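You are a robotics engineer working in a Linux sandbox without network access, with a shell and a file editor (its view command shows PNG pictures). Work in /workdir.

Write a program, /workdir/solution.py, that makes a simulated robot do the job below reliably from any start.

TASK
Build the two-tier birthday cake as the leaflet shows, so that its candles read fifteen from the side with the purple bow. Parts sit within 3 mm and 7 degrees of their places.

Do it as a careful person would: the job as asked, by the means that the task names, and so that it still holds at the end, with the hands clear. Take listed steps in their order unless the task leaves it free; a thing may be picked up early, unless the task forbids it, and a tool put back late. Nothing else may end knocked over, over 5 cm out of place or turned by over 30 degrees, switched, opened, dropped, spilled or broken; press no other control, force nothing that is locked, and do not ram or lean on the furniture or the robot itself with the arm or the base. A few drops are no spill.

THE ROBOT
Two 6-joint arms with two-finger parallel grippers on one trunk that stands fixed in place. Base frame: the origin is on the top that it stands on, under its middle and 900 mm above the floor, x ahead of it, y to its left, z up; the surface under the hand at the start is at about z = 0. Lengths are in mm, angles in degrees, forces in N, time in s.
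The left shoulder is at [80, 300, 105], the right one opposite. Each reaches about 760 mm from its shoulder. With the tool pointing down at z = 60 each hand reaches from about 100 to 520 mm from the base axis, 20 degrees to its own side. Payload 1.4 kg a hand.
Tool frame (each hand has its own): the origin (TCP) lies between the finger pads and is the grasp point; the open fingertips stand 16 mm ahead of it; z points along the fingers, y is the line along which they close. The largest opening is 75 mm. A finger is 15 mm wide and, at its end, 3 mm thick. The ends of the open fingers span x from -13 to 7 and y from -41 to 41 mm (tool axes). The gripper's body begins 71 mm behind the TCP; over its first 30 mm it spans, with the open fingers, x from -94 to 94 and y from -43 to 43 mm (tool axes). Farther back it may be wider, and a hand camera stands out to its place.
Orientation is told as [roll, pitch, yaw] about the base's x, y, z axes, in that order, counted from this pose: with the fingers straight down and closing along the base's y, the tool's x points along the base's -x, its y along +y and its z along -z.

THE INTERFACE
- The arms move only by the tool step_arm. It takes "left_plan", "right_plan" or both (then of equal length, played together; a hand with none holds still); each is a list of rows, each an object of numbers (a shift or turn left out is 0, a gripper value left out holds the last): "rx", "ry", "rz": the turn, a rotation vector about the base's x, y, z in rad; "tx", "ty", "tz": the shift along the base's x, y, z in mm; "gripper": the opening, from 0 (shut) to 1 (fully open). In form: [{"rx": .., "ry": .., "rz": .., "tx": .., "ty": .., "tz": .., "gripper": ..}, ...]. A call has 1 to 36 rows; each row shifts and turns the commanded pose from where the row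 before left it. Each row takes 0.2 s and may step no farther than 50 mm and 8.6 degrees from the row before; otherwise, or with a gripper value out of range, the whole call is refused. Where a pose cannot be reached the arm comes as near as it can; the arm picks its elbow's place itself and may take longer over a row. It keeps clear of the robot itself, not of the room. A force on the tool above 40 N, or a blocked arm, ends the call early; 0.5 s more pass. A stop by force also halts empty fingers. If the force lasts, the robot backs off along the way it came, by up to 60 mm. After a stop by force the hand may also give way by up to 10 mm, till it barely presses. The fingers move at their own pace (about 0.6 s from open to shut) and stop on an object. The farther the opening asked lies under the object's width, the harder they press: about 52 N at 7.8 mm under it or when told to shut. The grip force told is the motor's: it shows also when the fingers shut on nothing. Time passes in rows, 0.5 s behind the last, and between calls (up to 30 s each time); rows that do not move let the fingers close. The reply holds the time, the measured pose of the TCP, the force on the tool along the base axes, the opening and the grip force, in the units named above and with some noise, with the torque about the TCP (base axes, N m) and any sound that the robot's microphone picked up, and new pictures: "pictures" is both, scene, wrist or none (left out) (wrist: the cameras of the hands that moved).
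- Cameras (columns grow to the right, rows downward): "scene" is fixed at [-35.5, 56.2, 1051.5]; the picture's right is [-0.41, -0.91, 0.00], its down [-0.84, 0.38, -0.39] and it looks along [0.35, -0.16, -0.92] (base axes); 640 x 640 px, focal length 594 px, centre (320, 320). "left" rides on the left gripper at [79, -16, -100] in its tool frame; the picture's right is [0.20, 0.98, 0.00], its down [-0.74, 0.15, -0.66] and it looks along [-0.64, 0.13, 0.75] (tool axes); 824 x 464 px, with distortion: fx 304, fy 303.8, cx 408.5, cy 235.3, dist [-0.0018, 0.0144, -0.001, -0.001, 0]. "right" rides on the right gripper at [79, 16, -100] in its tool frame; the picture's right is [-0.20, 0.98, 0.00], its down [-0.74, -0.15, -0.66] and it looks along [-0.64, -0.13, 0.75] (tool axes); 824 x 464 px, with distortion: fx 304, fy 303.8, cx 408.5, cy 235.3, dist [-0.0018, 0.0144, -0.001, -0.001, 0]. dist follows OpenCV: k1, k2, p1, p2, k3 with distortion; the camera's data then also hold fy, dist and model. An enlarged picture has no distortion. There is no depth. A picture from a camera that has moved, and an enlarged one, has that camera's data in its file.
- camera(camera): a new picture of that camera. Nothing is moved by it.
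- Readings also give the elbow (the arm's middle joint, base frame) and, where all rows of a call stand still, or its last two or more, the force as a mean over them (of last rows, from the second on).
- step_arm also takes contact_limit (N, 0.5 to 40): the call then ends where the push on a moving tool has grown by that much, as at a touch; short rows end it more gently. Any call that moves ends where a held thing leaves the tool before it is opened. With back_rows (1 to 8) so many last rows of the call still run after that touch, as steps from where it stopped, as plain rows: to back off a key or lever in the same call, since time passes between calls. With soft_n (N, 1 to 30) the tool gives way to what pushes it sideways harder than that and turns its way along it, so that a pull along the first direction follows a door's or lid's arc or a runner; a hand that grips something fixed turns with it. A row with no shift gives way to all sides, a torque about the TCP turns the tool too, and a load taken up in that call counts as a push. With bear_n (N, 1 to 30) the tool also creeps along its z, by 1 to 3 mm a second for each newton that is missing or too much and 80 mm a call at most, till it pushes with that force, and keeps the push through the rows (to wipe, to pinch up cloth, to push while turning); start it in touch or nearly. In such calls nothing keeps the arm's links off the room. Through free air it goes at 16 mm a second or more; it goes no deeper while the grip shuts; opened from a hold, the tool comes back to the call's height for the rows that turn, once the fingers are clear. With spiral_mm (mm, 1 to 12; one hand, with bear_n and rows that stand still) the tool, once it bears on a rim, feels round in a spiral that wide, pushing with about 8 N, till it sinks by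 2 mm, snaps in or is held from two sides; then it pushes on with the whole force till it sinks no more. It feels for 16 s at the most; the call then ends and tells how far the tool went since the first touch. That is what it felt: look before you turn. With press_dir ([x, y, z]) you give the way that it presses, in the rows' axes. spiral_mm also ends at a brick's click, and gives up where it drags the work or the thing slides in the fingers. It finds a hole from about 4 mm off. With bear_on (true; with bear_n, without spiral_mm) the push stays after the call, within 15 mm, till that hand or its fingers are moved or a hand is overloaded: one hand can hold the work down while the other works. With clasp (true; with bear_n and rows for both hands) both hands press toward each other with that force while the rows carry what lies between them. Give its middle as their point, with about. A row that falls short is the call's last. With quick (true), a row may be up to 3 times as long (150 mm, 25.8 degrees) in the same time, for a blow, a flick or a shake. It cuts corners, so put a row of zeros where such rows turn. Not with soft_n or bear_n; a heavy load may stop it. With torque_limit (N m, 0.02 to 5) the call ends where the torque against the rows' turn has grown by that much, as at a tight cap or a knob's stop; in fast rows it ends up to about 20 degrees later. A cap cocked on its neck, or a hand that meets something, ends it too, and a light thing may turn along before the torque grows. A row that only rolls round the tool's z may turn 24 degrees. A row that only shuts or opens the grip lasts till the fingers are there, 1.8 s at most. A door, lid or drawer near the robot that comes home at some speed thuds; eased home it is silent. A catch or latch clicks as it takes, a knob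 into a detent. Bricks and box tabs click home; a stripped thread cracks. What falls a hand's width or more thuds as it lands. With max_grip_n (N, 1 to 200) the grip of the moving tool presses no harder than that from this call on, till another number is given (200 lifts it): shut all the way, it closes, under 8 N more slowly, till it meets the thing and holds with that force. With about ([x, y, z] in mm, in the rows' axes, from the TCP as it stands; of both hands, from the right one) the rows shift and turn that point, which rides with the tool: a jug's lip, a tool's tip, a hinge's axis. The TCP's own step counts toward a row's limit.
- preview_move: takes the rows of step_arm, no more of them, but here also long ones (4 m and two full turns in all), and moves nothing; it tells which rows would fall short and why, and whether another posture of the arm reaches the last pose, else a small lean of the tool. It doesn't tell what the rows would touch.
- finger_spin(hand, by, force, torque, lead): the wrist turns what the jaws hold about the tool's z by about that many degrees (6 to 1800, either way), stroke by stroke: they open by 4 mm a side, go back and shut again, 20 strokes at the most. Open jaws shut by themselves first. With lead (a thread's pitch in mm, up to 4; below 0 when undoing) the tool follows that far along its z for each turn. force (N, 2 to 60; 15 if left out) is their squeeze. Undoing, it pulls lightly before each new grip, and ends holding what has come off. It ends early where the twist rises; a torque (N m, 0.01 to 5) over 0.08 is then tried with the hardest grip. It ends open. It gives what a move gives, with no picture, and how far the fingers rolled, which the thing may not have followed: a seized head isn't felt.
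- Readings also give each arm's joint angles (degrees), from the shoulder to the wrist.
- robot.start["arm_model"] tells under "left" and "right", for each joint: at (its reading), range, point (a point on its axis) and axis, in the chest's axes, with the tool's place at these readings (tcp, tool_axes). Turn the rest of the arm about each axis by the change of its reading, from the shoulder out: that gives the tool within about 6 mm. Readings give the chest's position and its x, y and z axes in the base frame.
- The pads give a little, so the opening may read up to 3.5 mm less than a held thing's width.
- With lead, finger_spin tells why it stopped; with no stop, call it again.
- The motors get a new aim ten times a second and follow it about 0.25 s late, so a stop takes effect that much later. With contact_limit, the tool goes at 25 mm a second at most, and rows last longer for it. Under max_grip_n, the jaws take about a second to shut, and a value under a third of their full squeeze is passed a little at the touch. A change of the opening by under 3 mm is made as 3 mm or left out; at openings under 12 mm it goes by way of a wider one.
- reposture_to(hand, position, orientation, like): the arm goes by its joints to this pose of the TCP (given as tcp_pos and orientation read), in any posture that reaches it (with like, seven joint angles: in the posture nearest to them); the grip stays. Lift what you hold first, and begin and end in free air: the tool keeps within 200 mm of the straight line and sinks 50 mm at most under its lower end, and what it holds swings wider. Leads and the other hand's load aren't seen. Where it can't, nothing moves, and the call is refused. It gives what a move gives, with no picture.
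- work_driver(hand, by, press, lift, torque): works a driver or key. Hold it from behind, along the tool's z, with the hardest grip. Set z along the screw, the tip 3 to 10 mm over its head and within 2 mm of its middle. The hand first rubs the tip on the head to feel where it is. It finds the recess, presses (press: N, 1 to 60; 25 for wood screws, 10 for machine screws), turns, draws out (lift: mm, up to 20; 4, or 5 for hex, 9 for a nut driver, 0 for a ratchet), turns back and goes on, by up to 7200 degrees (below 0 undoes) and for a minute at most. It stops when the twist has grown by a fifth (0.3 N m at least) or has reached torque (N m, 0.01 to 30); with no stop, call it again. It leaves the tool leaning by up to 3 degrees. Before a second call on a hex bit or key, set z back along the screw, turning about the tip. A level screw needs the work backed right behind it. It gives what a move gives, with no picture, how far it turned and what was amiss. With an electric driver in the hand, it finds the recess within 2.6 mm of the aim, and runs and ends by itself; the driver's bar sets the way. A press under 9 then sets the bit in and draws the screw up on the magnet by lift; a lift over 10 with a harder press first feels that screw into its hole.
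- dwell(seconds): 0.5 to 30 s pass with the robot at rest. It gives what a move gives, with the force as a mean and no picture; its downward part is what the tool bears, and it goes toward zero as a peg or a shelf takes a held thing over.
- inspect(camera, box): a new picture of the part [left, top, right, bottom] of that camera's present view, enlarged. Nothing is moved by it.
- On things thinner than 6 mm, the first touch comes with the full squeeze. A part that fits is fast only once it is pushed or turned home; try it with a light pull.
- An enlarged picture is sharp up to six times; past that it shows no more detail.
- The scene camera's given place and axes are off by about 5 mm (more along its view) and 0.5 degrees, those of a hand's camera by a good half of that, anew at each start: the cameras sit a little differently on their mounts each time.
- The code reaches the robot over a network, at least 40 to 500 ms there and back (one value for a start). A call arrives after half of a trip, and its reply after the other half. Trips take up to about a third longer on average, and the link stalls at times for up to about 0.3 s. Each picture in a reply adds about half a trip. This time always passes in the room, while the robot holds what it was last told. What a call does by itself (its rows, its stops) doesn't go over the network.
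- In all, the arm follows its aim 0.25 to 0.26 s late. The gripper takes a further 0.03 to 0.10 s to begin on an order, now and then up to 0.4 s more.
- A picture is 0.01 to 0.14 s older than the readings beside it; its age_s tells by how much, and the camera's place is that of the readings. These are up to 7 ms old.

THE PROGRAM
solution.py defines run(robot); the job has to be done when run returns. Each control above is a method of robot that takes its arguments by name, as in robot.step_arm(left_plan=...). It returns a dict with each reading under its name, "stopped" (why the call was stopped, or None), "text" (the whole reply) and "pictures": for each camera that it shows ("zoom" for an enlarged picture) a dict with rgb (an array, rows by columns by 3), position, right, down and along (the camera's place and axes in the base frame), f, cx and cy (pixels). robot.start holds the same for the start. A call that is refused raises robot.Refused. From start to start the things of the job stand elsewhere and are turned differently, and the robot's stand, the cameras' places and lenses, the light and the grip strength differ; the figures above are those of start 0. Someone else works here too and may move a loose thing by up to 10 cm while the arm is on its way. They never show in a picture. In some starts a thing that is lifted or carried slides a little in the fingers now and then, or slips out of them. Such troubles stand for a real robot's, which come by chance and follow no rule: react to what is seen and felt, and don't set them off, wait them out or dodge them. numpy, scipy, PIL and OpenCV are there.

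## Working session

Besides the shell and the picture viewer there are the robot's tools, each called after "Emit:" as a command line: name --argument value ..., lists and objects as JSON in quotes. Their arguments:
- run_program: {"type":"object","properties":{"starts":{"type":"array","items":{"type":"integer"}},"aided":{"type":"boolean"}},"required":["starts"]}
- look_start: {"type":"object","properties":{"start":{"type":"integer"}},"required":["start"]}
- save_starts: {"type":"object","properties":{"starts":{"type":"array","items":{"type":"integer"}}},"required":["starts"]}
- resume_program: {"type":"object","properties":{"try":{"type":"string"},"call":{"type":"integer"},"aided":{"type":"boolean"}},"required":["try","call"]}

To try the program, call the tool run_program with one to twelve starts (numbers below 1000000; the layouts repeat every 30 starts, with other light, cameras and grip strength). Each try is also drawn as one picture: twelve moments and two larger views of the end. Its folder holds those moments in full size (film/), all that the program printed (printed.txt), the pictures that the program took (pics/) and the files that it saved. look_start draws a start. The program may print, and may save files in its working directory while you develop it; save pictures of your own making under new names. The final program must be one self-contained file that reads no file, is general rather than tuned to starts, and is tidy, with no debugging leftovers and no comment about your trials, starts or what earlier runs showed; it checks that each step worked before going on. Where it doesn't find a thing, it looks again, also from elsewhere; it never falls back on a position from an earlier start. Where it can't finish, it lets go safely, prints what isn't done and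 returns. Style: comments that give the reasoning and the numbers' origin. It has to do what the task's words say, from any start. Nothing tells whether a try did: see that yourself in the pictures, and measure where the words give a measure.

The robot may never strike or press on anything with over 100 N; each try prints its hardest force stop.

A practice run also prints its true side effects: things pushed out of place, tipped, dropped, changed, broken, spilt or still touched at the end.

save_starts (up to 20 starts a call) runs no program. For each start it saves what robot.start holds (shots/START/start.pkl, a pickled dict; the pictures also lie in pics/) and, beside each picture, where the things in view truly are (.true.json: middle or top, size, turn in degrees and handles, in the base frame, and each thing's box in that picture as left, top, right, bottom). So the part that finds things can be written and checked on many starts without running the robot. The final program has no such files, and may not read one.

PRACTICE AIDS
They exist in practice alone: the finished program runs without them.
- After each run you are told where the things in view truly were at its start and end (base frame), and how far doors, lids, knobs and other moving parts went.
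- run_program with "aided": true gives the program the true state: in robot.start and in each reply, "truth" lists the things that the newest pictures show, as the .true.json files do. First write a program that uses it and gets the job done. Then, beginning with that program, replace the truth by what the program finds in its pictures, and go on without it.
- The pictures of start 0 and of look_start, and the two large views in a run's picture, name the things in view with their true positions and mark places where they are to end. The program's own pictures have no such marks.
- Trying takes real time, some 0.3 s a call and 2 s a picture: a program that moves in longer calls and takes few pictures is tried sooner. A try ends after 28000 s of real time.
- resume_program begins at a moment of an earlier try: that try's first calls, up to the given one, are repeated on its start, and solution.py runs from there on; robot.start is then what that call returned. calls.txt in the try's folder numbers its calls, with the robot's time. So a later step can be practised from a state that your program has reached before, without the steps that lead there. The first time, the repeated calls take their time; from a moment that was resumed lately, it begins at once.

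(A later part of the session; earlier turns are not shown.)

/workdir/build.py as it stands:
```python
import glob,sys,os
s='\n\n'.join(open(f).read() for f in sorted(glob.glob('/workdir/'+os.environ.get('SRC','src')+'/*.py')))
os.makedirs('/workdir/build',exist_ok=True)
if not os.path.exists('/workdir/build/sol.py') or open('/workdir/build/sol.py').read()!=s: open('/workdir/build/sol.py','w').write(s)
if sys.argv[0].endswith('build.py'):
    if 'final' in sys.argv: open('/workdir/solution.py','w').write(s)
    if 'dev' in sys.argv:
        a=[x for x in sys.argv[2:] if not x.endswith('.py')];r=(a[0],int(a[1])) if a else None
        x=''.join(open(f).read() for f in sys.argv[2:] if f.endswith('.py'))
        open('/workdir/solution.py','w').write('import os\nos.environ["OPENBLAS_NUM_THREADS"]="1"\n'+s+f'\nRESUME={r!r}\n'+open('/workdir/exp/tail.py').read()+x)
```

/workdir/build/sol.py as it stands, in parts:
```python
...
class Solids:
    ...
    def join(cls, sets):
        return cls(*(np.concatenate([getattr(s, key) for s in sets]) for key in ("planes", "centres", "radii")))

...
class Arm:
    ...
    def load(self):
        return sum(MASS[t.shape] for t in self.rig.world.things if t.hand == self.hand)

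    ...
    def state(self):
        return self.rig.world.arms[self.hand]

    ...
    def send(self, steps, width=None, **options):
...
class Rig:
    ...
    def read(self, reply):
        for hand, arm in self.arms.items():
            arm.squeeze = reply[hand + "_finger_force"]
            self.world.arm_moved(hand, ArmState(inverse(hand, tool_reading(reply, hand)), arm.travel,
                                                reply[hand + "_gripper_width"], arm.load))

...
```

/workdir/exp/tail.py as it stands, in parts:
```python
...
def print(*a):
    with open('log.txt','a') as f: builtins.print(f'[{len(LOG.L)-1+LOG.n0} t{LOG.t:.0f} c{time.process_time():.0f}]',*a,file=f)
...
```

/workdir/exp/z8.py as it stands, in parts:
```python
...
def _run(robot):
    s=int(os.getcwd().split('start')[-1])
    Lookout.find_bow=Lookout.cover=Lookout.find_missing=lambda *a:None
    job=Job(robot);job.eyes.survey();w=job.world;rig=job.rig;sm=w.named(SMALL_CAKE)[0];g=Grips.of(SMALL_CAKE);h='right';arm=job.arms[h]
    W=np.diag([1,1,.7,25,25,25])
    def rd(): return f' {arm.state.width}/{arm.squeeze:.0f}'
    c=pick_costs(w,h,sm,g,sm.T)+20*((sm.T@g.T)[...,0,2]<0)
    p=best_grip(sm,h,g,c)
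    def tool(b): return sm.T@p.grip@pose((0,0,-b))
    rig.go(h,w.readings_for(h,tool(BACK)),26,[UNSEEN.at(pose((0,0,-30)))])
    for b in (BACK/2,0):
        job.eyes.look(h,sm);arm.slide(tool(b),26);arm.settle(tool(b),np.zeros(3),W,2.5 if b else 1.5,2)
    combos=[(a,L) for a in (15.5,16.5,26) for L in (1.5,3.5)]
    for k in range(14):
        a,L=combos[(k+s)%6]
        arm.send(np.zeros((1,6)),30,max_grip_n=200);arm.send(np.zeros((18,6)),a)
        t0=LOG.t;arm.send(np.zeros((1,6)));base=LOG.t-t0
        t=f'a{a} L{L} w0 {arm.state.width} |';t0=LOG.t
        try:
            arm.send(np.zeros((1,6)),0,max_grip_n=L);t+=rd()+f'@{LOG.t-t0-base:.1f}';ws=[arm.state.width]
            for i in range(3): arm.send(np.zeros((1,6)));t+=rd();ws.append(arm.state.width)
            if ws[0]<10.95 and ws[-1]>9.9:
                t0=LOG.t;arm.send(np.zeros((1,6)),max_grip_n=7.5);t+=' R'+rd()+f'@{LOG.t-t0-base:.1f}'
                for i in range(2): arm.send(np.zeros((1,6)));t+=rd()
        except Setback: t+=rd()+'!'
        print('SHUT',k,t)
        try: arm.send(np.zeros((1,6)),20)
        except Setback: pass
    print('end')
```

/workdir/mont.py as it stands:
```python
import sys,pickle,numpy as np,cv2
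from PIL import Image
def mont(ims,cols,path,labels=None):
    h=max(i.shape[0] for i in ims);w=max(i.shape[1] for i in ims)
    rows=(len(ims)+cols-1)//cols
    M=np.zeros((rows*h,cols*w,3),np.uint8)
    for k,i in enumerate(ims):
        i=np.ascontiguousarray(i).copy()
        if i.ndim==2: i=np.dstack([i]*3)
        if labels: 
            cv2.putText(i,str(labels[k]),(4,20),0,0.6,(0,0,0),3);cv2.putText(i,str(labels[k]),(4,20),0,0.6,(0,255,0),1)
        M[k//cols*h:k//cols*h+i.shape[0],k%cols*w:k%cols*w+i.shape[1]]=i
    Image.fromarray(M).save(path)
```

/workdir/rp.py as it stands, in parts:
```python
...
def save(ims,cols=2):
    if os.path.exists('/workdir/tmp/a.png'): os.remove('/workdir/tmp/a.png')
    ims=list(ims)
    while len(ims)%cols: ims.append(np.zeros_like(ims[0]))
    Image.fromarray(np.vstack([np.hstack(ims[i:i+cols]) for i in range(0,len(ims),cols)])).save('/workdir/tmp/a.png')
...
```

```bash
cd /workdir; python3 - <<'EOF'
s=open('exp/z8.py').read()
s=s.replace("combos=[(a,L) for a in (15.5,16.5,26) for L in (1.5,3.5)]","combos=[(16.5,1.5),(17.2,2.5),(16.5,3.5),(16.8,1.0)]").replace("range(14)","range(16)").replace("%6]","%4]")
s=s.replace("        print('SHUT',k,t)\n","        print('SHUT',k,t)\n        if arm.state.width<8.8 or '!' in t: break\n")
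s=s.replace("arm.send(np.zeros((1,6)),30,max_grip_n=200);arm.send(np.zeros((18,6)),a)","arm.send(np.zeros((1,6)),26,max_grip_n=200);arm.send(np.zeros((15,6)),a)").replace("        try: arm.send(np.zeros((1,6)),20)\n        except Setback: pass\n","")
s=s.replace("for i in range(3): arm.send","for i in range(2): arm.send").replace("for i in range(2): arm.send(np.zeros((1,6)));t+=rd()\n","for i in range(1): arm.send(np.zeros((1,6)));t+=rd()\n")
open('exp/z8.py','w').write(s)
EOF
tail -22 exp/z8.py; python3 build.py dev exp/z8.py
```

```text
    c=pick_costs(w,h,sm,g,sm.T)+20*((sm.T@g.T)[...,0,2]<0)
    p=best_grip(sm,h,g,c)
    def tool(b): return sm.T@p.grip@pose((0,0,-b))
    rig.go(h,w.readings_for(h,tool(BACK)),26,[UNSEEN.at(pose((0,0,-30)))])
    for b in (BACK/2,0):
        job.eyes.look(h,sm);arm.slide(tool(b),26);arm.settle(tool(b),np.zeros(3),W,2.5 if b else 1.5,2)
    combos=[(16.5,1.5),(17.2,2.5),(16.5,3.5),(16.8,1.0)]
    for k in range(16):
        a,L=combos[(k+s)%4]
        arm.send(np.zeros((1,6)),26,max_grip_n=200);arm.send(np.zeros((15,6)),a)
        t0=LOG.t;arm.send(np.zeros((1,6)));base=LOG.t-t0
        t=f'a{a} L{L} w0 {arm.state.width} |';t0=LOG.t
        try:
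            arm.send(np.zeros((1,6)),0,max_grip_n=L);t+=rd()+f'@{LOG.t-t0-base:.1f}';ws=[arm.state.width]
            for i in range(2): arm.send(np.zeros((1,6)));t+=rd();ws.append(arm.state.width)
            if ws[0]<10.95 and ws[-1]>9.9:
                t0=LOG.t;arm.send(np.zeros((1,6)),max_grip_n=7.5);t+=' R'+rd()+f'@{LOG.t-t0-base:.1f}'
                for i in range(1): arm.send(np.zeros((1,6)));t+=rd()
        except Setback: t+=rd()+'!'
        print('SHUT',k,t)
        if arm.state.width<8.8 or '!' in t: break
    print('end')
```

Emit:
run_program --starts '[228,229,230,223,220,222]' --aided true

```text
start 228: the program ran to its end; ended at 103 s after 39 calls; force stops 0; side effects: cake top tier broken; cake top tier is still touched; picture: runs/040_start228/film.png
truly, at the start (base frame, mm): large pink cake middle [298.0, -30.0, 40.0], turned -178.0 degrees; white cake pillar middle [409.0, 302.0, 33.0], turned 84.0 degrees; white cake pillar middle [465.0, 459.0, 12.0], turned -175.0 degrees; white cake pillar middle [546.0, 153.0, 57.0], turned -2.0 degrees; white cake pillar middle [325.0, 211.0, 57.0], turned -138.0 degrees; red rose pick middle [424.0, 267.0, 25.0], turned -26.0 degrees; yellow rose pick middle [313.0, 265.0, 21.0], turned -63.0 degrees; yellow rose pick middle [433.0, 181.0, 21.0], turned 33.0 degrees; small pink cake middle [320.0, -327.0, 73.0], turned -86.0 degrees; purple one candle middle [171.0, -272.0, 44.0], turned -86.0 degrees; purple five candle middle [176.0, -347.0, 44.0], turned -86.0 degrees; gold crown topper middle [231.0, -460.0, 45.0], turned 40.0 degrees; dark trimmings board middle [418.0, 255.0, 22.0], turned -90.0 degrees; water bottle cap middle [382.0, 412.0, 7.0], turned -90.0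 degrees; dark tier board middle [276.0, -350.0, 15.0], turned -86.0 degrees; leaflet middle [554.0, -144.0, 133.0], turned -92.0 degrees
truly, at the end (base frame, mm): large pink cake middle [298.0, -30.0, 40.0], turned -178.0 degrees; white cake pillar middle [409.0, 302.0, 33.0], turned 84.0 degrees; white cake pillar middle [465.0, 459.0, 12.0], turned -175.0 degrees; white cake pillar middle [546.0, 153.0, 57.0], turned -2.0 degrees; white cake pillar middle [325.0, 211.0, 57.0], turned -138.0 degrees; red rose pick middle [424.0, 267.0, 25.0], turned -26.0 degrees; red rose pick middle [617.0, 202.0, 11.0], turned -67.0 degrees; yellow rose pick middle [313.0, 265.0, 21.0], turned -63.0 degrees; small pink cake middle [320.0, -328.0, 73.0], turned -86.0 degrees; purple five candle middle [176.0, -347.0, 44.0], turned -86.0 degrees; gold crown topper middle [231.0, -460.0, 45.0], turned 40.0 degrees; dark tier board middle [276.0, -350.0, 15.0], turned -86.0 degrees; leaflet middle [554.0, -144.0, 133.0], turned -92.0 degrees; purple mug middle [592.0, -440.0, 46.0], turned -22.0 degrees; water bottle cap middle [382.0, 412.0, 7.0], turned -90.0 degrees; dark trimmings board middle [418.0, 255.0, 22.0], turned -90.0 degrees
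[39 t103 c9] end | setbacks 0

start 229: the program ran to its end; ended at 241 s after 149 calls; force stops 0; side effects: cake top tier is still touched; picture: runs/040_start229/film.png
truly, at the start (base frame, mm): large pink cake middle [305.0, -159.0, 40.0], turned -85.0 degrees; white cake pillar middle [305.0, 147.0, 57.0], turned 144.0 degrees; white cake pillar middle [552.0, 245.0, 57.0], turned 23.0 degrees; white cake pillar middle [420.0, 142.0, 57.0], turned 139.0 degrees; white cake pillar middle [305.0, 211.0, 57.0], turned 171.0 degrees; red rose pick middle [601.0, 65.0, 22.0], turned -129.0 degrees; red rose pick middle [394.0, 93.0, 34.0], turned 85.0 degrees; yellow rose pick middle [304.0, 104.0, 21.0], turned -10.0 degrees; small pink cake middle [337.0, -479.0, 73.0], turned -89.0 degrees; purple one candle middle [191.0, -416.0, 44.0], turned -89.0 degrees; purple five candle middle [192.0, -491.0, 44.0], turned -89.0 degrees; gold crown topper middle [117.0, -471.0, 14.0], turned 84.0 degrees; water bottle cap middle [382.0, 312.0, 7.0], turned -90.0 degrees; leaflet middle [548.0, -220.0, 133.0], turned -90.0 degrees; dark trimmings board middle [418.0, 155.0, 22.0], turned -90.0 degrees; dark tier board middle [292.0, -499.0, 15.0], turned -89.0 degrees
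truly, at the end (base frame, mm): large pink cake middle [305.0, -159.0, 40.0], turned -85.0 degrees; white cake pillar middle [305.0, 147.0, 57.0], turned 144.0 degrees; white cake pillar middle [552.0, 245.0, 57.0], turned 23.0 degrees; white cake pillar middle [420.0, 142.0, 57.0], turned 139.0 degrees; white cake pillar middle [305.0, 211.0, 57.0], turned 171.0 degrees; red rose pick middle [601.0, 65.0, 22.0], turned -129.0 degrees; red rose pick middle [394.0, 93.0, 34.0], turned 85.0 degrees; yellow rose pick middle [304.0, 104.0, 21.0], turned -10.0 degrees; small pink cake middle [336.0, -480.0, 73.0], turned -88.0 degrees; purple one candle middle [191.0, -416.0, 44.0], turned -89.0 degrees; purple five candle middle [192.0, -491.0, 44.0], turned -89.0 degrees; gold crown topper middle [117.0, -471.0, 14.0], turned 84.0 degrees; dark tier board middle [292.0, -499.0, 15.0], turned -89.0 degrees; leaflet middle [548.0, -220.0, 133.0], turned -90.0 degrees; purple mug middle [683.0, -567.0, 46.0], turned 7.0 degrees
[149 t241 c10] end | setbacks 0

start 230: the program ran to its end; ended at 134 s after 67 calls; force stops 0; side effects: cake top tier broken; cake top tier is still touched; picture: runs/040_start230/film.png
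truly, at the start (base frame, mm): large pink cake middle [272.0, -149.0, 40.0], turned 95.0 degrees; white cake pillar middle [387.0, -37.0, 12.0], turned 36.0 degrees; white cake pillar middle [530.0, 209.0, 57.0], turned -13.0 degrees; white cake pillar middle [296.0, 197.0, 57.0], turned -142.0 degrees; white cake pillar middle [412.0, 179.0, 57.0], turned -130.0 degrees; red rose pick middle [502.0, 3.0, 22.0], turned -87.0 degrees; yellow rose pick middle [229.0, 66.0, 11.0], turned -175.0 degrees; yellow rose pick middle [434.0, 45.0, 25.0], turned 63.0 degrees; small pink cake middle [332.0, -411.0, 73.0], turned -88.0 degrees; purple one candle middle [184.0, -353.0, 44.0], turned -88.0 degrees; purple five candle middle [187.0, -428.0, 44.0], turned -88.0 degrees; gold crown topper middle [118.0, -560.0, 14.0], turned 2.0 degrees; water bottle cap middle [382.0, 312.0, 7.0], turned -90.0 degrees; leaflet middle [558.0, -237.0, 133.0], turned -90.0 degrees; dark trimmings board middle [418.0, 155.0, 22.0], turned -90.0 degrees; dark tier board middle [288.0, -433.0, 15.0], turned -88.0 degrees
truly, at the end (base frame, mm): large pink cake middle [272.0, -149.0, 40.0], turned 95.0 degrees; white cake pillar middle [530.0, 209.0, 57.0], turned -13.0 degrees; white cake pillar middle [412.0, 179.0, 57.0], turned -130.0 degrees; yellow rose pick middle [434.0, 45.0, 25.0], turned 63.0 degrees; small pink cake middle [332.0, -411.0, 73.0], turned -87.0 degrees; purple one candle middle [184.0, -353.0, 44.0], turned -88.0 degrees; purple five candle middle [187.0, -428.0, 44.0], turned -88.0 degrees; gold crown topper middle [118.0, -560.0, 14.0], turned 2.0 degrees; dark tier board middle [288.0, -433.0, 15.0], turned -88.0 degrees; leaflet middle [558.0, -237.0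, 133.0], turned -90.0 degrees; purple mug middle [607.0, -622.0, 46.0], turned -12.0 degrees; zested lime middle [730.0, -360.0, 27.0], turned -159.0 degrees; small black dish middle [755.0, -375.0, 15.0], turned -90.0 degrees
[67 t134 c10] end | setbacks 0

start 223: the program ran to its end; ended at 100 s after 40 calls; force stops 0; side effects: cake top tier broken; cake top tier is still touched; picture: runs/040_start223/film.png
truly, at the start (base frame, mm): large pink cake middle [303.0, -39.0, 40.0], turned -95.0 degrees; white cake pillar middle [419.0, 352.0, 57.0], turned 78.0 degrees; white cake pillar middle [438.0, 70.0, 12.0], turned 0.0 degrees; white cake pillar middle [535.0, 303.0, 57.0], turned 27.0 degrees; white cake pillar middle [514.0, 150.0, 57.0], turned -30.0 degrees; red rose pick middle [436.0, 261.0, 21.0], turned -176.0 degrees; red rose pick middle [301.0, 316.0, 21.0], turned -59.0 degrees; yellow rose pick middle [310.0, 191.0, 32.0], turned 60.0 degrees; yellow rose pick middle [389.0, 36.0, 17.0], turned 157.0 degrees; small pink cake middle [335.0, -349.0, 73.0], turned -88.0 degrees; purple one candle middle [187.0, -291.0, 44.0], turned -88.0 degrees; gold crown topper middle [165.0, -434.0, 45.0], turned 106.0 degrees; dark trimmings board middle [418.0, 255.0, 22.0], turned -90.0 degrees; water bottle cap middle [382.0, 412.0, 7.0], turned -90.0 degrees; dark tier board middle [290.0, -371.0, 15.0], turned -88.0 degrees; leaflet middle [548.0, -120.0, 133.0], turned -90.0 degrees
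truly, at the end (base frame, mm): large pink cake middle [303.0, -39.0, 40.0], turned -95.0 degrees; white cake pillar middle [419.0, 352.0, 57.0], turned 78.0 degrees; white cake pillar middle [438.0, 70.0, 12.0], turned 0.0 degrees; white cake pillar middle [535.0, 303.0, 57.0], turned 27.0 degrees; white cake pillar middle [514.0, 150.0, 57.0], turned -30.0 degrees; red rose pick middle [436.0, 261.0, 21.0], turned -176.0 degrees; red rose pick middle [301.0, 316.0, 21.0], turned -59.0 degrees; yellow rose pick middle [310.0, 191.0, 32.0], turned 60.0 degrees; yellow rose pick middle [389.0, 36.0, 17.0], turned 157.0 degrees; small pink cake middle [335.0, -349.0, 73.0], turned -87.0 degrees; purple one candle middle [187.0, -291.0, 44.0], turned -88.0 degrees; purple five candle middle [190.0, -366.0, 44.0], turned -88.0 degrees; gold crown topper middle [165.0, -434.0, 45.0], turned 106.0 degrees; dark tier board middle [290.0, -371.0, 15.0], turned -88.0 degrees; purple mug middle [601.0, -463.0, 46.0], turned 8.0 degrees; leaflet middle [548.0, -120.0, 133.0], turned -90.0 degrees
[40 t100 c10] end | setbacks 0

start 220: the program ran to its end; ended at 247 s after 148 calls; force stops 0; side effects: cake top tier is still touched; picture: runs/040_start220/film.png
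truly, at the start (base frame, mm): large pink cake middle [283.0, -143.0, 40.0], turned -91.0 degrees; white cake pillar middle [322.0, 282.0, 57.0], turned -163.0 degrees; white cake pillar middle [426.0, 272.0, 21.0], turned 6.0 degrees; white cake pillar middle [284.0, 265.0, 20.0], turned -46.0 degrees; white cake pillar middle [388.0, 78.0, 57.0], turned -44.0 degrees; red rose pick middle [571.0, 302.0, 11.0], turned 61.0 degrees; red rose pick middle [317.0, 210.0, 34.0], turned 175.0 degrees; yellow rose pick middle [439.0, 315.0, 15.0], turned -160.0 degrees; yellow rose pick middle [661.0, 126.0, 22.0], turned -72.0 degrees; small pink cake middle [335.0, -439.0, 73.0], turned -90.0 degrees; purple five candle middle [190.0, -448.0, 44.0], turned -90.0 degrees; gold crown topper middle [163.0, -526.0, 45.0], turned -157.0 degrees; water bottle cap middle [381.0, 315.0, 7.0], turned -87.0 degrees; leaflet middle [548.0, -220.0, 133.0], turned -90.0 degrees; dark trimmings board middle [418.0, 155.0, 22.0], turned -90.0 degrees; dark tier board middle [290.0, -458.0, 15.0], turned -90.0 degrees
truly, at the end (base frame, mm): large pink cake middle [283.0, -143.0, 40.0], turned -91.0 degrees; white cake pillar middle [322.0, 282.0, 57.0], turned -163.0 degrees; white cake pillar middle [426.0, 272.0, 21.0], turned 6.0 degrees; white cake pillar middle [284.0, 265.0, 20.0], turned -46.0 degrees; white cake pillar middle [388.0, 78.0, 57.0], turned -44.0 degrees; red rose pick middle [571.0, 302.0, 11.0], turned 61.0 degrees; red rose pick middle [317.0, 210.0, 34.0], turned 175.0 degrees; yellow rose pick middle [439.0, 315.0, 15.0], turned -160.0 degrees; yellow rose pick middle [661.0, 126.0, 22.0], turned -72.0 degrees; small pink cake middle [335.0, -438.0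, 73.0], turned -91.0 degrees; purple one candle middle [190.0, -373.0, 44.0], turned -90.0 degrees; purple five candle middle [190.0, -448.0, 44.0], turned -90.0 degrees; gold crown topper middle [163.0, -526.0, 45.0], turned -157.0 degrees; dark tier board middle [290.0, -458.0, 15.0], turned -90.0 degrees; leaflet middle [548.0, -220.0, 133.0], turned -90.0 degrees; purple mug middle [641.0, -575.0, 46.0], turned -36.0 degrees
[148 t247 c10] end | setbacks 0

start 222: the program ran to its end; ended at 231 s after 137 calls; force stops 0; side effects: cake top tier is still touched; picture: runs/040_start222/film.png
truly, at the start (base frame, mm): large pink cake middle [274.0, -68.0, 40.0], turned -88.0 degrees; white cake pillar middle [569.0, 334.0, 47.0], turned 116.0 degrees; white cake pillar middle [339.0, 393.0, 47.0], turned -161.0 degrees; white cake pillar middle [296.0, 162.0, 27.0], turned 94.0 degrees; white cake pillar middle [384.0, 183.0, 57.0], turned 28.0 degrees; red rose pick middle [420.0, 239.0, 21.0], turned 84.0 degrees; red rose pick middle [149.0, 227.0, 11.0], turned -73.0 degrees; yellow rose pick middle [314.0, 190.0, 25.0], turned 87.0 degrees; small pink cake middle [338.0, -325.0, 73.0], turned -90.0 degrees; purple five candle middle [193.0, -335.0, 44.0], turned -90.0 degrees; gold crown topper middle [118.0, -464.0, 14.0], turned -97.0 degrees; dark trimmings board middle [418.0, 255.0, 22.0], turned -90.0 degrees; water bottle cap middle [382.0, 412.0, 7.0], turned -90.0 degrees; dark tier board middle [293.0, -345.0, 15.0], turned -90.0 degrees; leaflet middle [551.0, -138.0, 133.0], turned -89.0 degrees; water bottle middle [678.0, 304.0, 106.0], turned -98.0 degrees
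truly, at the end (base frame, mm): large pink cake middle [274.0, -68.0, 40.0], turned -88.0 degrees; white cake pillar middle [569.0, 334.0, 47.0], turned 116.0 degrees; white cake pillar middle [339.0, 393.0, 47.0], turned -161.0 degrees; white cake pillar middle [296.0, 162.0, 27.0], turned 94.0 degrees; white cake pillar middle [384.0, 183.0, 57.0], turned 28.0 degrees; red rose pick middle [420.0, 239.0, 21.0], turned 84.0 degrees; red rose pick middle [149.0, 227.0, 11.0], turned -73.0 degrees; yellow rose pick middle [656.0, 152.0, 11.0], turned 60.0 degrees; yellow rose pick middle [314.0, 190.0, 25.0], turned 87.0 degrees; small pink cake middle [337.0, -326.0, 73.0], turned -90.0 degrees; purple one candle middle [193.0, -260.0, 44.0], turned -90.0 degrees; purple five candle middle [193.0, -335.0, 44.0], turned -90.0 degrees; gold crown topper middle [118.0, -464.0, 14.0], turned -97.0 degrees; dark tier board middle [293.0, -345.0, 15.0], turned -90.0 degrees; leaflet middle [551.0, -138.0, 133.0], turned -89.0 degrees; water bottle cap middle [382.0, 412.0, 7.0], turned -90.0 degrees
[137 t231 c9] end | setbacks 0
```

```bash
cd /workdir; for d in runs/040_start*; do echo $d; grep SHUT $d/log.txt | cut -d' ' -f5-; done
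```

```text
runs/040_start220
0 a16.5 L1.5 w0 16.8 | 10.7/3@0.9 10.7/3 10.7/2 R 10.4/5@0.5 10.4/5
1 a17.2 L2.5 w0 17.4 | 11.3/6@0.3 11.0/4 10.7/3
2 a16.5 L3.5 w0 16.8 | 10.7/3@0.9 10.7/3 10.7/2 R 10.4/4@0.5 10.4/4
3 a16.8 L1.0 w0 16.2 | 10.7/3@0.8 10.7/2 10.7/2 R 10.4/4@0.5 10.4/4
4 a16.5 L1.5 w0 16.2 | 11.0/4@0.8 10.7/3 10.7/2
5 a17.2 L2.5 w0 16.8 | 10.7/3@1.0 10.7/3 10.7/3 R 10.4/5@0.5 10.4/4
6 a16.5 L3.5 w0 16.2 | 10.7/4@1.0 10.7/2 10.7/2 R 10.4/5@0.6 10.4/4
7 a16.8 L1.0 w0 16.2 | 11.0/3@0.8 10.7/3 10.7/2
8 a16.5 L1.5 w0 16.8 | 11.6/5@0.4 11.3/3 11.0/2
9 a17.2 L2.5 w0 17.1 | 10.7/2@0.9 10.7/2 10.7/2 R 10.4/4@0.5 10.4/4
10 a16.5 L3.5 w0 16.5 | 11.3/5@0.4 11.0/4 11.0/2
11 a16.8 L1.0 w0 16.8 | 11.6/4@0.3 11.3/2 11.3/2
12 a16.5 L1.5 w0 16.2 | 10.7/3@0.9 10.7/2 10.7/2 R 10.4/5@-0.1 10.4/4
13 a17.2 L2.5 w0 17.4 | 11.3/6@0.3 11.0/4 10.7/3
14 a16.5 L3.5 w0 16.8 | 10.7/3@0.9 10.7/3 10.7/2 R 10.4/5@0.0 10.4/4
15 a16.8 L1.0 w0 16.2 | 10.7/3@1.0 10.7/2 10.7/2 R 10.4/5@0.6 10.4/4
runs/040_start222
0 a16.5 L3.5 w0 16.8 | 10.8/2@1.0 10.8/2 10.8/2 R 10.8/4@-0.0 10.5/4
1 a16.8 L1.0 w0 16.4 | 11.2/3@0.9 11.2/3 11.5/4
2 a16.5 L1.5 w0 16.4 | 11.2/3@0.8 11.2/4 11.2/2
3 a17.2 L2.5 w0 17.1 | 11.2/4@0.9 11.2/3 11.2/3
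4 a16.5 L3.5 w0 16.1 | 10.8/3@0.9 11.2/3 11.2/4 R 10.8/4@0.5 10.5/4
5 a16.8 L1.0 w0 16.4 | 11.2/4@0.9 11.2/3 11.2/4
6 a16.5 L1.5 w0 16.4 | 10.8/3@1.0 10.8/3 10.8/3 R 10.8/4@0.6 10.5/4
7 a17.2 L2.5 w0 17.5 | 11.5/5@0.4 11.2/3 11.2/3
8 a16.5 L3.5 w0 16.1 | 10.8/2@0.9 10.8/3 10.8/3 R 10.5/4@0.5 10.5/4
9 a16.8 L1.0 w0 16.4 | 11.2/3@0.7 11.2/3 11.2/4
10 a16.5 L1.5 w0 16.4 | 11.2/4@0.9 11.2/3 11.2/4
11 a17.2 L2.5 w0 17.1 | 11.2/3@1.1 11.2/3 11.5/4
12 a16.5 L3.5 w0 16.4 | 11.2/3@1.0 11.2/3 11.2/3
13 a16.8 L1.0 w0 17.1 | 11.2/2@0.9 11.2/3 11.2/4
14 a16.5 L1.5 w0 16.1 | 11.2/3@0.9 11.2/3 11.2/3
15 a17.2 L2.5 w0 17.1 | 11.2/3@1.0 11.2/3 11.2/4
runs/040_start223
0 a16.8 L1.0 w0 16.3 | 8.8/32@1.0 7.3/24 6.8/20
runs/040_start228
0 a16.5 L1.5 w0 16.1 | 8.9/29@0.9 7.4/22 6.7/19
runs/040_start229
0 a17.2 L2.5 w0 17.6 | 11.4/5@0.4 11.1/3 11.1/4
1 a16.5 L3.5 w0 16.2 | 10.7/2@0.9 10.9/4 10.8/2 R 10.5/4@0.6 10.5/4
2 a16.8 L1.0 w0 16.5 | 11.2/3@0.9 11.1/3 11.2/3
3 a16.5 L1.5 w0 16.2 | 11.1/3@0.9 11.1/4 11.2/4
4 a17.2 L2.5 w0 17.2 | 10.7/5@0.9 10.4/4 10.4/4 R 10.4/4@0.0 10.4/4
5 a16.5 L3.5 w0 16.5 | 10.5/4@0.9 10.4/4 10.3/4 R 10.1/4@0.4 10.1/4
6 a16.8 L1.0 w0 17.2 | 10.9/3@0.9 10.8/2 10.8/2 R 10.7/4@0.0 10.4/3
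7 a16.5 L1.5 w0 16.4 | 10.8/2@1.1 10.7/2 10.7/2 R 10.4/4@0.5 10.3/3
8 a17.2 L2.5 w0 17.3 | 11.3/5@0.4 11.1/3 10.8/3
9 a16.5 L3.5 w0 16.8 | 10.7/3@1.0 10.7/2 10.7/2 R 10.4/4@0.5 10.3/4
10 a16.8 L1.0 w0 17.3 | 10.8/1@0.9 10.8/2 10.8/2 R 10.5/4@0.4 10.4/4
11 a16.5 L1.5 w0 16.4 | 10.7/2@0.9 10.7/2 10.7/2 R 10.5/4@0.0 10.3/4
12 a17.2 L2.5 w0 17.3 | 11.3/6@0.4 11.1/4 10.8/3
13 a16.5 L3.5 w0 16.8 | 10.7/2@0.8 10.7/2 10.7/2 R 10.5/5@-0.1 10.3/4
14 a16.8 L1.0 w0 16.2 | 10.7/2@0.9 10.7/2 10.7/2 R 10.4/4@0.5 10.3/4
15 a16.5 L1.5 w0 16.2 | 11.2/33@0.2 10.8/2 10.8/2
runs/040_start230
0 a16.5 L3.5 w0 16.3 | 9.2/37@0.9 9.2/4 9.3/5
1 a16.8 L1.0 w0 16.3 | 8.8/3@1.1 9.2/4 9.3/5
2 a16.5 L1.5 w0 16.3 | 8.8/2@0.9 9.3/5 9.3/5
3 a17.2 L2.5 w0 17.2 | 10.9/4@0.4 10.9/4 10.9/4 R 9.6/22@0.0 8.8/5
4 a16.5 L3.5 w0 16.8 | 10.5/5@0.3 10.3/4 10.3/3 R 8.8/25@0.0 7.8/19
```

```bash
cd /workdir; cat > tmp/gs6.py <<'EOF'
import pickle,glob,numpy as np
for run in sorted(glob.glob('/workdir/runs/039*')+glob.glob('/workdir/runs/040*')):
    L=pickle.load(open(run+'/log.pkl','rb'))
    plan=[l for l in open(run+'/log.txt') if 'see r small' in l][-1].strip()
    idx=[i for i,(n,k,r) in enumerate(L) if n=='step_arm' and 'right_plan' in k and k['right_plan'][0].get('gripper',1)==0]
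    i=idx[0];r=L[i][2]
    base=np.mean([L[j-1][2]['time']-L[j-2][2]['time'] for j in idx])
    print(run[-12:],'base %.2f'%base,'ori',r['right_orientation'],'z',r['right_tcp_pos'][2],plan[-62:])
    for i in idx[:3]:
        a,b=L[i-1][2],L[i+1][2]
        print('    ',a['right_gripper_width'],L[i][2]['right_gripper_width'],L[i][2]['right_finger_force'],'dp',np.round(np.subtract(b['right_tcp_pos'],a['right_tcp_pos']),1),'F',a['right_force'],b['right_force'],L[i][2]['text'][:0])
print(L[idx[0]][2]['text'])
EOF
python3 tmp/gs6.py
```

```text
039_start227 base 0.82 ori [-1.7, -8.9, -42.1] z 107.6  [ 0.1 -0.2 -0.2 -0.  -0.  -0. ] err [-0.2 -0.7  1.7] tilt 0/0
     26.2 11.3 5.9 dp [-0.1 -0.4 -0.2] F [-0.6, 0.2, 0.0] [-0.9, 0.3, 0.0] 
     15.9 10.3 3.3 dp [0.1 0.  0. ] F [-1.6, 0.3, -0.7] [-1.4, 1.2, 1.3] 
     15.1 11.6 2.9 dp [0.1 0.2 0. ] F [0.6, 0.0, 0.5] [-2.6, 0.4, 0.1] 
039_start228 base 1.12 ori [3.8, -11.9, -69.8] z 113.1  [-0.   0.2  0.2 -0.1 -0.  -0.2] err [-1.   1.   1.2] tilt 1/0
     16.1 10.8 3.9 dp [ 0.5  0.  -0.8] F [0.7, 0.6, 1.9] [-1.4, 0.3, 1.4] 
     15.6 9.1 39.2 dp [0.5 0.3 0. ] F [-0.3, 0.5, 0.5] [-0.4, 0.3, 2.6] 
     16.1 9.1 2.3 dp [ 0.1 -0.2  0. ] F [-0.2, 0.1, 0.8] [-0.6, -0.2, 1.0] 
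039_start229 base 0.81 ori [-1.6, -11.1, -80.3] z 109.6 0.5 [ 0.1 -0.1 -0.  -0.1 -0.   0.1] err [1.5 1.4 1.7] tilt 0/0
     15.5 8.8 37.5 dp [ 0.3  0.1 -0.1] F [-0.2, -0.5, 2.2] [0.7, -0.1, 2.4] 
     16.9 6.9 17.3 dp [0.1 0.  0. ] F [-1.3, 0.8, 1.1] [0.6, 0.0, 3.1] 
     16.2 6.1 28.7 dp [ 0.3  0.  -0.4] F [-0.1, 0.7, 0.4] [0.1, 0.0, 2.8] 
039_start230 base 0.89 ori [1.2, -9.9, -70.2] z 110.1 0.9 [-0.2 -0.2 -0.1 -0.1 -0.   0. ] err [0.5 0.4 1.2] tilt 0/0
     16.3 10.9 4.5 dp [ 0.  -0.1 -0.4] F [0.0, -0.5, 2.2] [1.7, -0.2, 4.3] 
     16.9 10.3 4.5 dp [ 0.1  0.2 -0.2] F [-0.3, 1.0, 1.0] [-1.5, 0.9, 2.1] 
     26.2 9.0 32.0 dp [0.4 0.3 0. ] F [-0.6, 1.3, -0.4] [-2.1, 0.7, 1.1] 
039_start231 base 0.81 ori [-1.4, -9.4, -40.5] z 105.7  [-0.2  0.2 -0.3 -0.1 -0.  -0.1] err [ 0.8 -0.6  1.8] tilt 0/0
     16.2 10.5 4.2 dp [-0.1 -0.1 -0.1] F [0.4, 0.2, 1.3] [-0.3, 0.2, 2.3] 
     25.7 10.5 2.3 dp [-0.1  0.4 -0.3] F [-1.5, 0.1, 0.1] [-0.7, 0.5, 1.3] 
     25.8 11.1 3.5 dp [ 0.   0.  -0.1] F [-0.7, 0.3, 0.6] [-0.4, 0.5, 2.1] 
040_start220 base 0.88 ori [0.4, -7.0, -53.4] z 109.5  [-0.  -0.   0.  -0.1 -0.  -0. ] err [-0.9  0.4  1. ] tilt 0/0
     16.8 10.7 2.9 dp [0.4 0.5 0. ] F [-1.0, 0.5, -0.1] [-0.4, 0.0, 1.1] 
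     17.4 11.3 6.5 dp [-0.3 -0.4  0. ] F [-0.2, -0.6, 0.2] [0.0, -0.7, 0.4] 
     16.8 10.7 2.9 dp [-0.5 -0.7  0.3] F [-1.0, -0.5, -0.3] [-0.1, 0.5, 0.0] 
040_start222 base 0.80 ori [2.2, -11.2, -62.6] z 111.2  [-0.2 -0.4 -0.1 -0.1 -0.  -0. ] err [ 0.1 -0.2  1.4] tilt 0/0
     16.8 10.8 1.6 dp [-0.1  0.  -0.2] F [-0.2, 0.2, 2.9] [0.2, 1.0, 3.2] 
     16.4 11.2 3.3 dp [0.4 0.2 0. ] F [-1.2, 1.0, 0.0] [1.1, 1.8, 1.3] 
     16.4 11.2 3.2 dp [0. 0. 0.] F [-0.2, -0.2, 0.2] [-0.5, 0.1, 2.4] 
040_start223 base 1.00 ori [2.7, -9.5, -67.4] z 109.2  [-0.1 -0.3  0.3 -0.1 -0.   0.1] err [-1.2  1.3  1.4] tilt 1/0
     16.3 8.8 32.1 dp [ 0.1 -0.1  0. ] F [1.0, 0.7, 1.5] [0.9, 1.4, 4.6] 
040_start228 base 1.20 ori [3.9, -12.2, -69.9] z 113.1  [-0.1  0.4 -0.1 -0.  -0.  -0.1] err [-0.8  0.6  1. ] tilt 0/0
     16.1 8.9 29.1 dp [ 1.1 -0.4  0.2] F [0.6, 1.3, 0.9] [-0.2, 0.6, 3.6] 
040_start229 base 0.82 ori [-2.2, -11.1, -71.0] z 109.3 0.9 [-0.2  0.1 -0.2 -0.  -0.1  0. ] err [1.7 1.5 1.8] tilt 0/0
     17.6 11.4 5.0 dp [ 0.  -0.1 -0.4] F [-0.3, 1.2, 1.9] [0.1, 1.1, 2.9] 
     16.2 10.7 2.2 dp [ 0.   0.  -0.1] F [0.0, 0.4, -0.2] [0.0, 1.5, 2.0] 
     16.5 11.2 3.2 dp [0.1 0.2 0. ] F [-1.2, 0.5, 0.7] [-0.3, 0.4, 1.5] 
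040_start230 base 0.90 ori [1.4, -10.1, -70.2] z 110.3 0.7 [-0.1 -0.1 -0.2 -0.1 -0.  -0. ] err [0.2 0.7 1.2] tilt 0/0
     16.3 9.2 36.9 dp [-0.1 -0.1 -0.2] F [0.2, 0.7, 1.3] [-0.2, 0.4, 3.2] 
     16.3 8.8 2.7 dp [ 0.2  0.1 -0.1] F [0.5, 0.9, 1.6] [0.1, 0.7, 2.7] 
     16.3 8.8 1.7 dp [ 0.2  0.1 -0.1] F [-0.5, 1.0, 0.4] [-1.7, 1.2, 2.1] 
time: 90.9
left_tcp_pos: [231.9, 420.7, 363.2]
left_orientation: [-0.9, -55.5, 36.1]
left_force: [0.1, -0.2, 0.6]
left_mean force: [0.3, -0.21, 0.77]
left_torque: [0.02, 0.02, 0.03]
left_gripper_width: 2.1
left_finger_force: 0.0
left_joint angles: [-35.4, -30.3, 0.0, 80.6, 74.2, 89.6, 0.3]
left_elbow: [-31.9, 233.8, 333.1]
right_tcp_pos: [334.5, -412.6, 110.3]
right_orientation: [1.4, -10.1, -70.2]
right_force: [-0.8, 1.2, 3.1]
right_mean force: [-0.2, 0.9, 2.68]
right_torque: [-0.05, -0.05, -0.05]
right_gripper_width: 9.2
right_finger_force: 36.9
right_joint angles: [-24.8, 4.6, 0.0, 102.2, 65.1, 96.2, 44.9]
right_elbow: [96.8, -317.0, 368.0]
right joints allow a turn about the tool's z of: [70.0, -170.0]
chest position: [-0.0, 0.2, 105.0]
chest axes: [[1.0, 0.0, 0.0], [0.0, 1.0, 0.0], [0.0, 0.0, 1.0]]
```

```bash
cd /workdir; cat > tmp/gs7.py <<'EOF'
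import pickle,glob,numpy as np
out=[]
for run in sorted(glob.glob('/workdir/runs/0*')):
    name=run.split('/')[-1]
    if int(name[:3]) not in (14,15,16,17,19,20,21,26,27,38,39,40): continue
    try: L=pickle.load(open(run+'/log.pkl','rb'))
    except Exception as e: continue
    lim=200;w=75;seq=None;t=0;prev=None
    for i,x in enumerate(L):
        n,k,r=x
        if not isinstance(r,dict) or 'right_gripper_width' not in r: continue
        if n=='step_arm' and 'right_plan' in k:
            lim=k.get('max_grip_n',lim)
            g=[round(x['gripper']*75,1) for x in k['right_plan'] if 'gripper' in x]
        else: g=[]
        p=r['right_tcp_pos']
        if seq is None and g and g[-1]<11.5 and 85<p[2]<135 and 280<p[0]<370 and p[1]<-200 and 11.5<w<30:
            o=r['right_orientation'];seq=[];head=(o[2],f'{name[:3]}_{name[9:]:>3} r{o[0]:5.1f} p{o[1]:5.1f} z{p[2]:.0f} w{w} a{g[-1]:.1f} L{lim}')
        elif seq and (g and g[-1]>12 or len(seq)>4): break
        if seq is not None: seq.append((r['right_gripper_width'],r['right_finger_force'],r['stopped']))
        w=r['right_gripper_width'];t=r['time']
    if seq and lim!=200:
        v=any(s[0]<9.25 and s[1]>15 or s[2] for s in seq);c='V1' if seq[0][0]<9.3 or seq[0][2] else 'V' if v else 'B' if seq[0][0]>10.95 else '.'
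        out.append((head[0],c,head[1]))
out.sort()
print(' '.join(f'{y:.0f}{c}' for y,c,h in out))
for y,c,h in out:
    if 'V' in c: print(y,c,h)
EOF
python3 tmp/gs7.py
```

```text
-116V1 -82B -80V1 -79. -70. -70. -70V1 -70. -69V1 -67V1 -62V -62V -62. -62. -58. -58. -57. -56. -55B -55. -54. -53. -53. -53. -53. -52. -52. -52. -52. -52. -52B -52. -51B -51. -51V -51B -51B -51. -51. -51. -51. -51. -51. -51. -51. -51B -50. -50. -50. -50. -48. -48V -48B -46. -45V1 -45. -44. -42B -41. -41. -41V1 -40. -39. -36. -31B 7. 18V 18V1 18B 20. 31V 32. 34. 35. 37B 41. 43B 57B
-116.4 V1 027_187 r  6.3 p-30.4 z113 w15.7 a8.5 L6
-80.3 V1 039_229 r -1.6 p-11.1 z110 w15.5 a0.0 L3.5
-69.9 V1 040_228 r  3.9 p-12.2 z113 w16.1 a0.0 L1.5
-68.7 V1 038_223 r  3.3 p -9.4 z113 w15.3 a8.5 L6
-67.4 V1 040_223 r  2.7 p -9.5 z109 w16.3 a0.0 L1.0
-62.5 V 038_220 r  0.3 p -7.6 z107 w19.7 a8.5 L6
-62.4 V 038_222 r  2.0 p-11.0 z112 w19.9 a8.5 L6
-51.2 V 020_114 r -3.5 p-24.4 z99 w15.9 a0.0 L5
-48.1 V 016_ 82 r -1.9 p-29.2 z106 w15.9 a8.5 L7.9
-45.4 V1 020_118 r -2.7 p-33.1 z114 w16.0 a0.0 L5
-40.6 V1 014_ 53 r -5.0 p-68.6 z101 w25.8 a8.0 L9.5
17.5 V 017_ 95 r  2.3 p -9.2 z107 w14.3 a8.7 L7
18.1 V1 027_185 r  1.6 p-10.9 z111 w15.5 a8.5 L6
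31.2 V 026_ 30 r  5.6 p-29.6 z108 w16.9 a8.5 L5
```

```bash
cd /workdir; for s in 228 223 230 220 229 222; do echo $s; grep -n . runs/040_start$s/calls.txt | sed -n 30,42p | cut -c1-90 | tr '\n' ';'; echo; done; python3 - <<'EOF'
import pickle
for s in (228,223,230,220,229,222):
    L=pickle.load(open(f'/workdir/runs/040_start{s}/log.pkl','rb'))
    print(s,[i for i,(n,k,r) in enumerate(L) if n=='step_arm' and 'right_plan' in k and k['right_plan'][0].get('gripper',1)==0][:2], len(L))
EOF
cat dv.py | head -40; cat tmp/sm.py
```

```text
228
30:30 88.6 s step_arm;31:31 89.7 s step_arm;32:32 90.4 s preview_move;33:33 91.9 s step_arm;34:34 93.0 s step_arm;35:35 97.1 s step_arm;36:36 98.3 s step_arm;37:37 100.4 s step_arm;38:38 101.5 s step_arm;39:39 102.6 s step_arm;
223
30:30 85.7 s step_arm;31:31 86.9 s step_arm;32:32 88.0 s step_arm;33:33 88.5 s preview_move;34:34 89.8 s step_arm;35:35 90.8 s step_arm;36:36 94.8 s step_arm;37:37 95.8 s step_arm;38:38 97.8 s step_arm;39:39 98.8 s step_arm;40:40 99.7 s step_arm;
230
30:30 81.2 s step_arm;31:31 82.0 s step_arm;32:32 82.4 s preview_move;33:33 83.7 s step_arm;34:34 84.5 s step_arm;35:35 88.2 s step_arm;36:36 89.1 s step_arm;37:37 90.9 s step_arm;38:38 91.8 s step_arm;39:39 92.7 s step_arm;40:40 93.8 s step_arm;41:41 97.6 s step_arm;42:42 98.5 s step_arm;
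220
30:30 79.0 s step_arm;31:31 79.9 s step_arm;32:32 80.2 s preview_move;33:33 81.5 s step_arm;34:34 82.5 s step_arm;35:35 83.4 s step_arm;36:36 87.2 s step_arm;37:37 88.1 s step_arm;38:38 89.9 s step_arm;39:39 90.8 s step_arm;40:40 91.6 s step_arm;41:41 93.0 s step_arm;42:42 93.9 s step_arm;
229
30:30 78.4 s step_arm;31:31 79.2 s step_arm;32:32 79.4 s preview_move;33:33 80.6 s step_arm;34:34 81.4 s step_arm;35:35 85.2 s step_arm;36:36 86.0 s step_arm;37:37 87.2 s step_arm;38:38 88.0 s step_arm;39:39 88.8 s step_arm;40:40 89.8 s step_arm;41:41 93.4 s step_arm;42:42 94.2 s step_arm;
222
30:30 77.5 s step_arm;31:31 78.3 s step_arm;32:32 78.5 s preview_move;33:33 79.7 s step_arm;34:34 80.5 s step_arm;35:35 84.1 s step_arm;36:36 84.9 s step_arm;37:37 86.7 s step_arm;38:38 87.5 s step_arm;39:39 88.3 s step_arm;40:40 89.1 s step_arm;41:41 89.9 s step_arm;42:42 90.9 s step_arm;
228 [37] 40
223 [38] 41
230 [37, 43] 68
220 [38, 46] 149
229 [37, 43] 150
222 [37, 45] 138
# development helpers
import os,sys,glob,json,pickle,time,subprocess
os.environ.setdefault('OMP_NUM_THREADS','1');os.environ.setdefault('OPENBLAS_NUM_THREADS','1')
exec(open('/workdir/build.py').read(),{})
sys.path.insert(0,'/workdir/build');sys.path.insert(0,'/workdir')
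import sol
from sol import *
from PIL import Image
from mont import mont
np.set_printoptions(linewidth=220,suppress=True,precision=2)
def loadrun(run):
    d=f'/workdir/runs/{run}';L=pickle.load(open(d+'/log.pkl','rb'));fs={}
    for f in sorted(glob.glob(d+'/pics/*.png'),key=lambda f:int(os.path.basename(f).split('_')[0])):
        fs.setdefault(os.path.basename(f)[:-4].split('_',1)[1],[]).append(f)
    for n,k,r in L:
        for c,p in r['pictures'].items():
            f=fs[c].pop(0)
            if 'rgb' not in p: p['rgb']=np.array(Image.open(f).convert('RGB'))
    return L
SURV=[0,1,32,5,6,9,10,11,12,18,20,24]
def tool_reading(r,h): return pose(r[h+'_tcp_pos'],Rotation.from_euler('xyz',r[h+'_orientation'],degrees=True).as_matrix()@TOOL_DOWN)
def views_of(L):
    V=[];st={};T={}
    for n,k,r in L:
        for t in r.get('truth',[]): T[(t['name'],tuple(t['centre']))]=t
        if 'left_tcp_pos' in r:
            for h in HANDS:
                q=inverse(h,tool_reading(r,h));tr=np.zeros(6)
                if h in st: tr=np.clip(st[h].travel+(q-st[h].q)/(.5*DEG),-1,1)
                st[h]=ArmState(q,tr,r[h+'_gripper_width'])
        for c,p in r['pictures'].items():
            if c in HANDS: V.append(View(c,p,dict(st)))
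    return V,list(T.values())
def draw(view,lines,im=None,s=1):
    im=cv2.resize(view.rgb,None,fx=s,fy=s,interpolation=cv2.INTER_CUBIC) if im is None else im
    if lines is not None:
        for p,n,e,t in zip(lines.pixels,lines.normals,lines.edges,lines.trust):
            a=(p+.5)*s-.5;cv2.circle(im,(int(a[0]*16),int(a[1]*16)),int(16*max(.6,s/3)),(0,255,0) if t>.6 else (255,0,0),-1,cv2.LINE_AA,4)
    return im
def crop(view,lines,size=300,pad=12):
import sys;sys.path.insert(0,'/workdir')
import os;os.environ.setdefault('SRC','src_bak_026')
from rp import *
import rp
run,ck,stop,frm=sys.argv[1],int(sys.argv[2]),int(sys.argv[3]),int(sys.argv[4])
job,LOG=resume(run,ck,stop)
_sj=Arm.shift_joints;F=[None]
_fi=Fitting.__init__
def fi(self,*a): _fi(self,*a);F[0]=self
Fitting.__init__=fi
def off():
    f=F[0];d=steps_of(np.array([f.seat@f.turn,f.world.where(f.thing)]))[0];return f"tip {d[:3].round(1)} rot {(d[3:]/DEG).round(1)}"
def sj(self,c):
    r=_sj(self,c)
    if LOG.n>=frm and F[0]: print(LOG.n,'want',(c/DEG).round(2),'short',(r/DEG).round(2),off())
    return r
Arm.shift_joints=sj
_g=Lookout.gauge
def g(self,t,*a,**k):
    b=off() if F[0] else '';r=_g(self,t,*a,**k)
    if LOG.n>=frm and F[0]: print(LOG.n,'GAUGE',b,'->',off(),r)
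    return r
Lookout.gauge=g
try: job.build()
except End as e: print('end',e,LOG.n)
```

```bash
cd /workdir; cat > exp/z9.py <<'EOF'
def run(robot):
    T=[robot.start['time']];f=open('log.txt','w')
    def go(w=None,n=1,row=None,**k):
        rows=[dict(row or {'tx':0})]+[{'tx':0}]*(n-1)
        if w is not None: rows[0]['gripper']=w/75
        r=robot.step_arm(right_plan=rows,**k);d=r['time']-T[0];T[0]=r['time'];go.r=r
        return f" {r['right_gripper_width']}/{r['right_finger_force']:.0f}@{d:.1f}{'!' if r['stopped'] else ''}"
    def shot(n):
        from PIL import Image
        Image.fromarray(robot.inspect(camera='right',box=[300,190,480,370])['pictures']['zoom']['rgb']).save(n+'.png')
    shot('a')
    t=go(0,max_grip_n=1.5)+go()+go();shot('b')
    print(t,file=f,flush=True);print(t)
EOF
cp exp/z9.py solution.py; cat > /tmp/x.py <<'EOF'
import pickle,numpy as np
from PIL import Image
import glob
ims=[]
for s in (228,220):
    fs=sorted(glob.glob(f'/workdir/runs/040_start{s}/pics/*right.png'));print(fs[-1]);ims.append(np.array(Image.open(fs[-1]).convert('RGB')))
Image.fromarray(np.vstack(ims)).save('/workdir/tmp/a.png')
EOF
python3 /tmp/x.py
```

```text
/workdir/runs/040_start228/pics/044_right.png
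/workdir/runs/040_start220/pics/043_right.png
```

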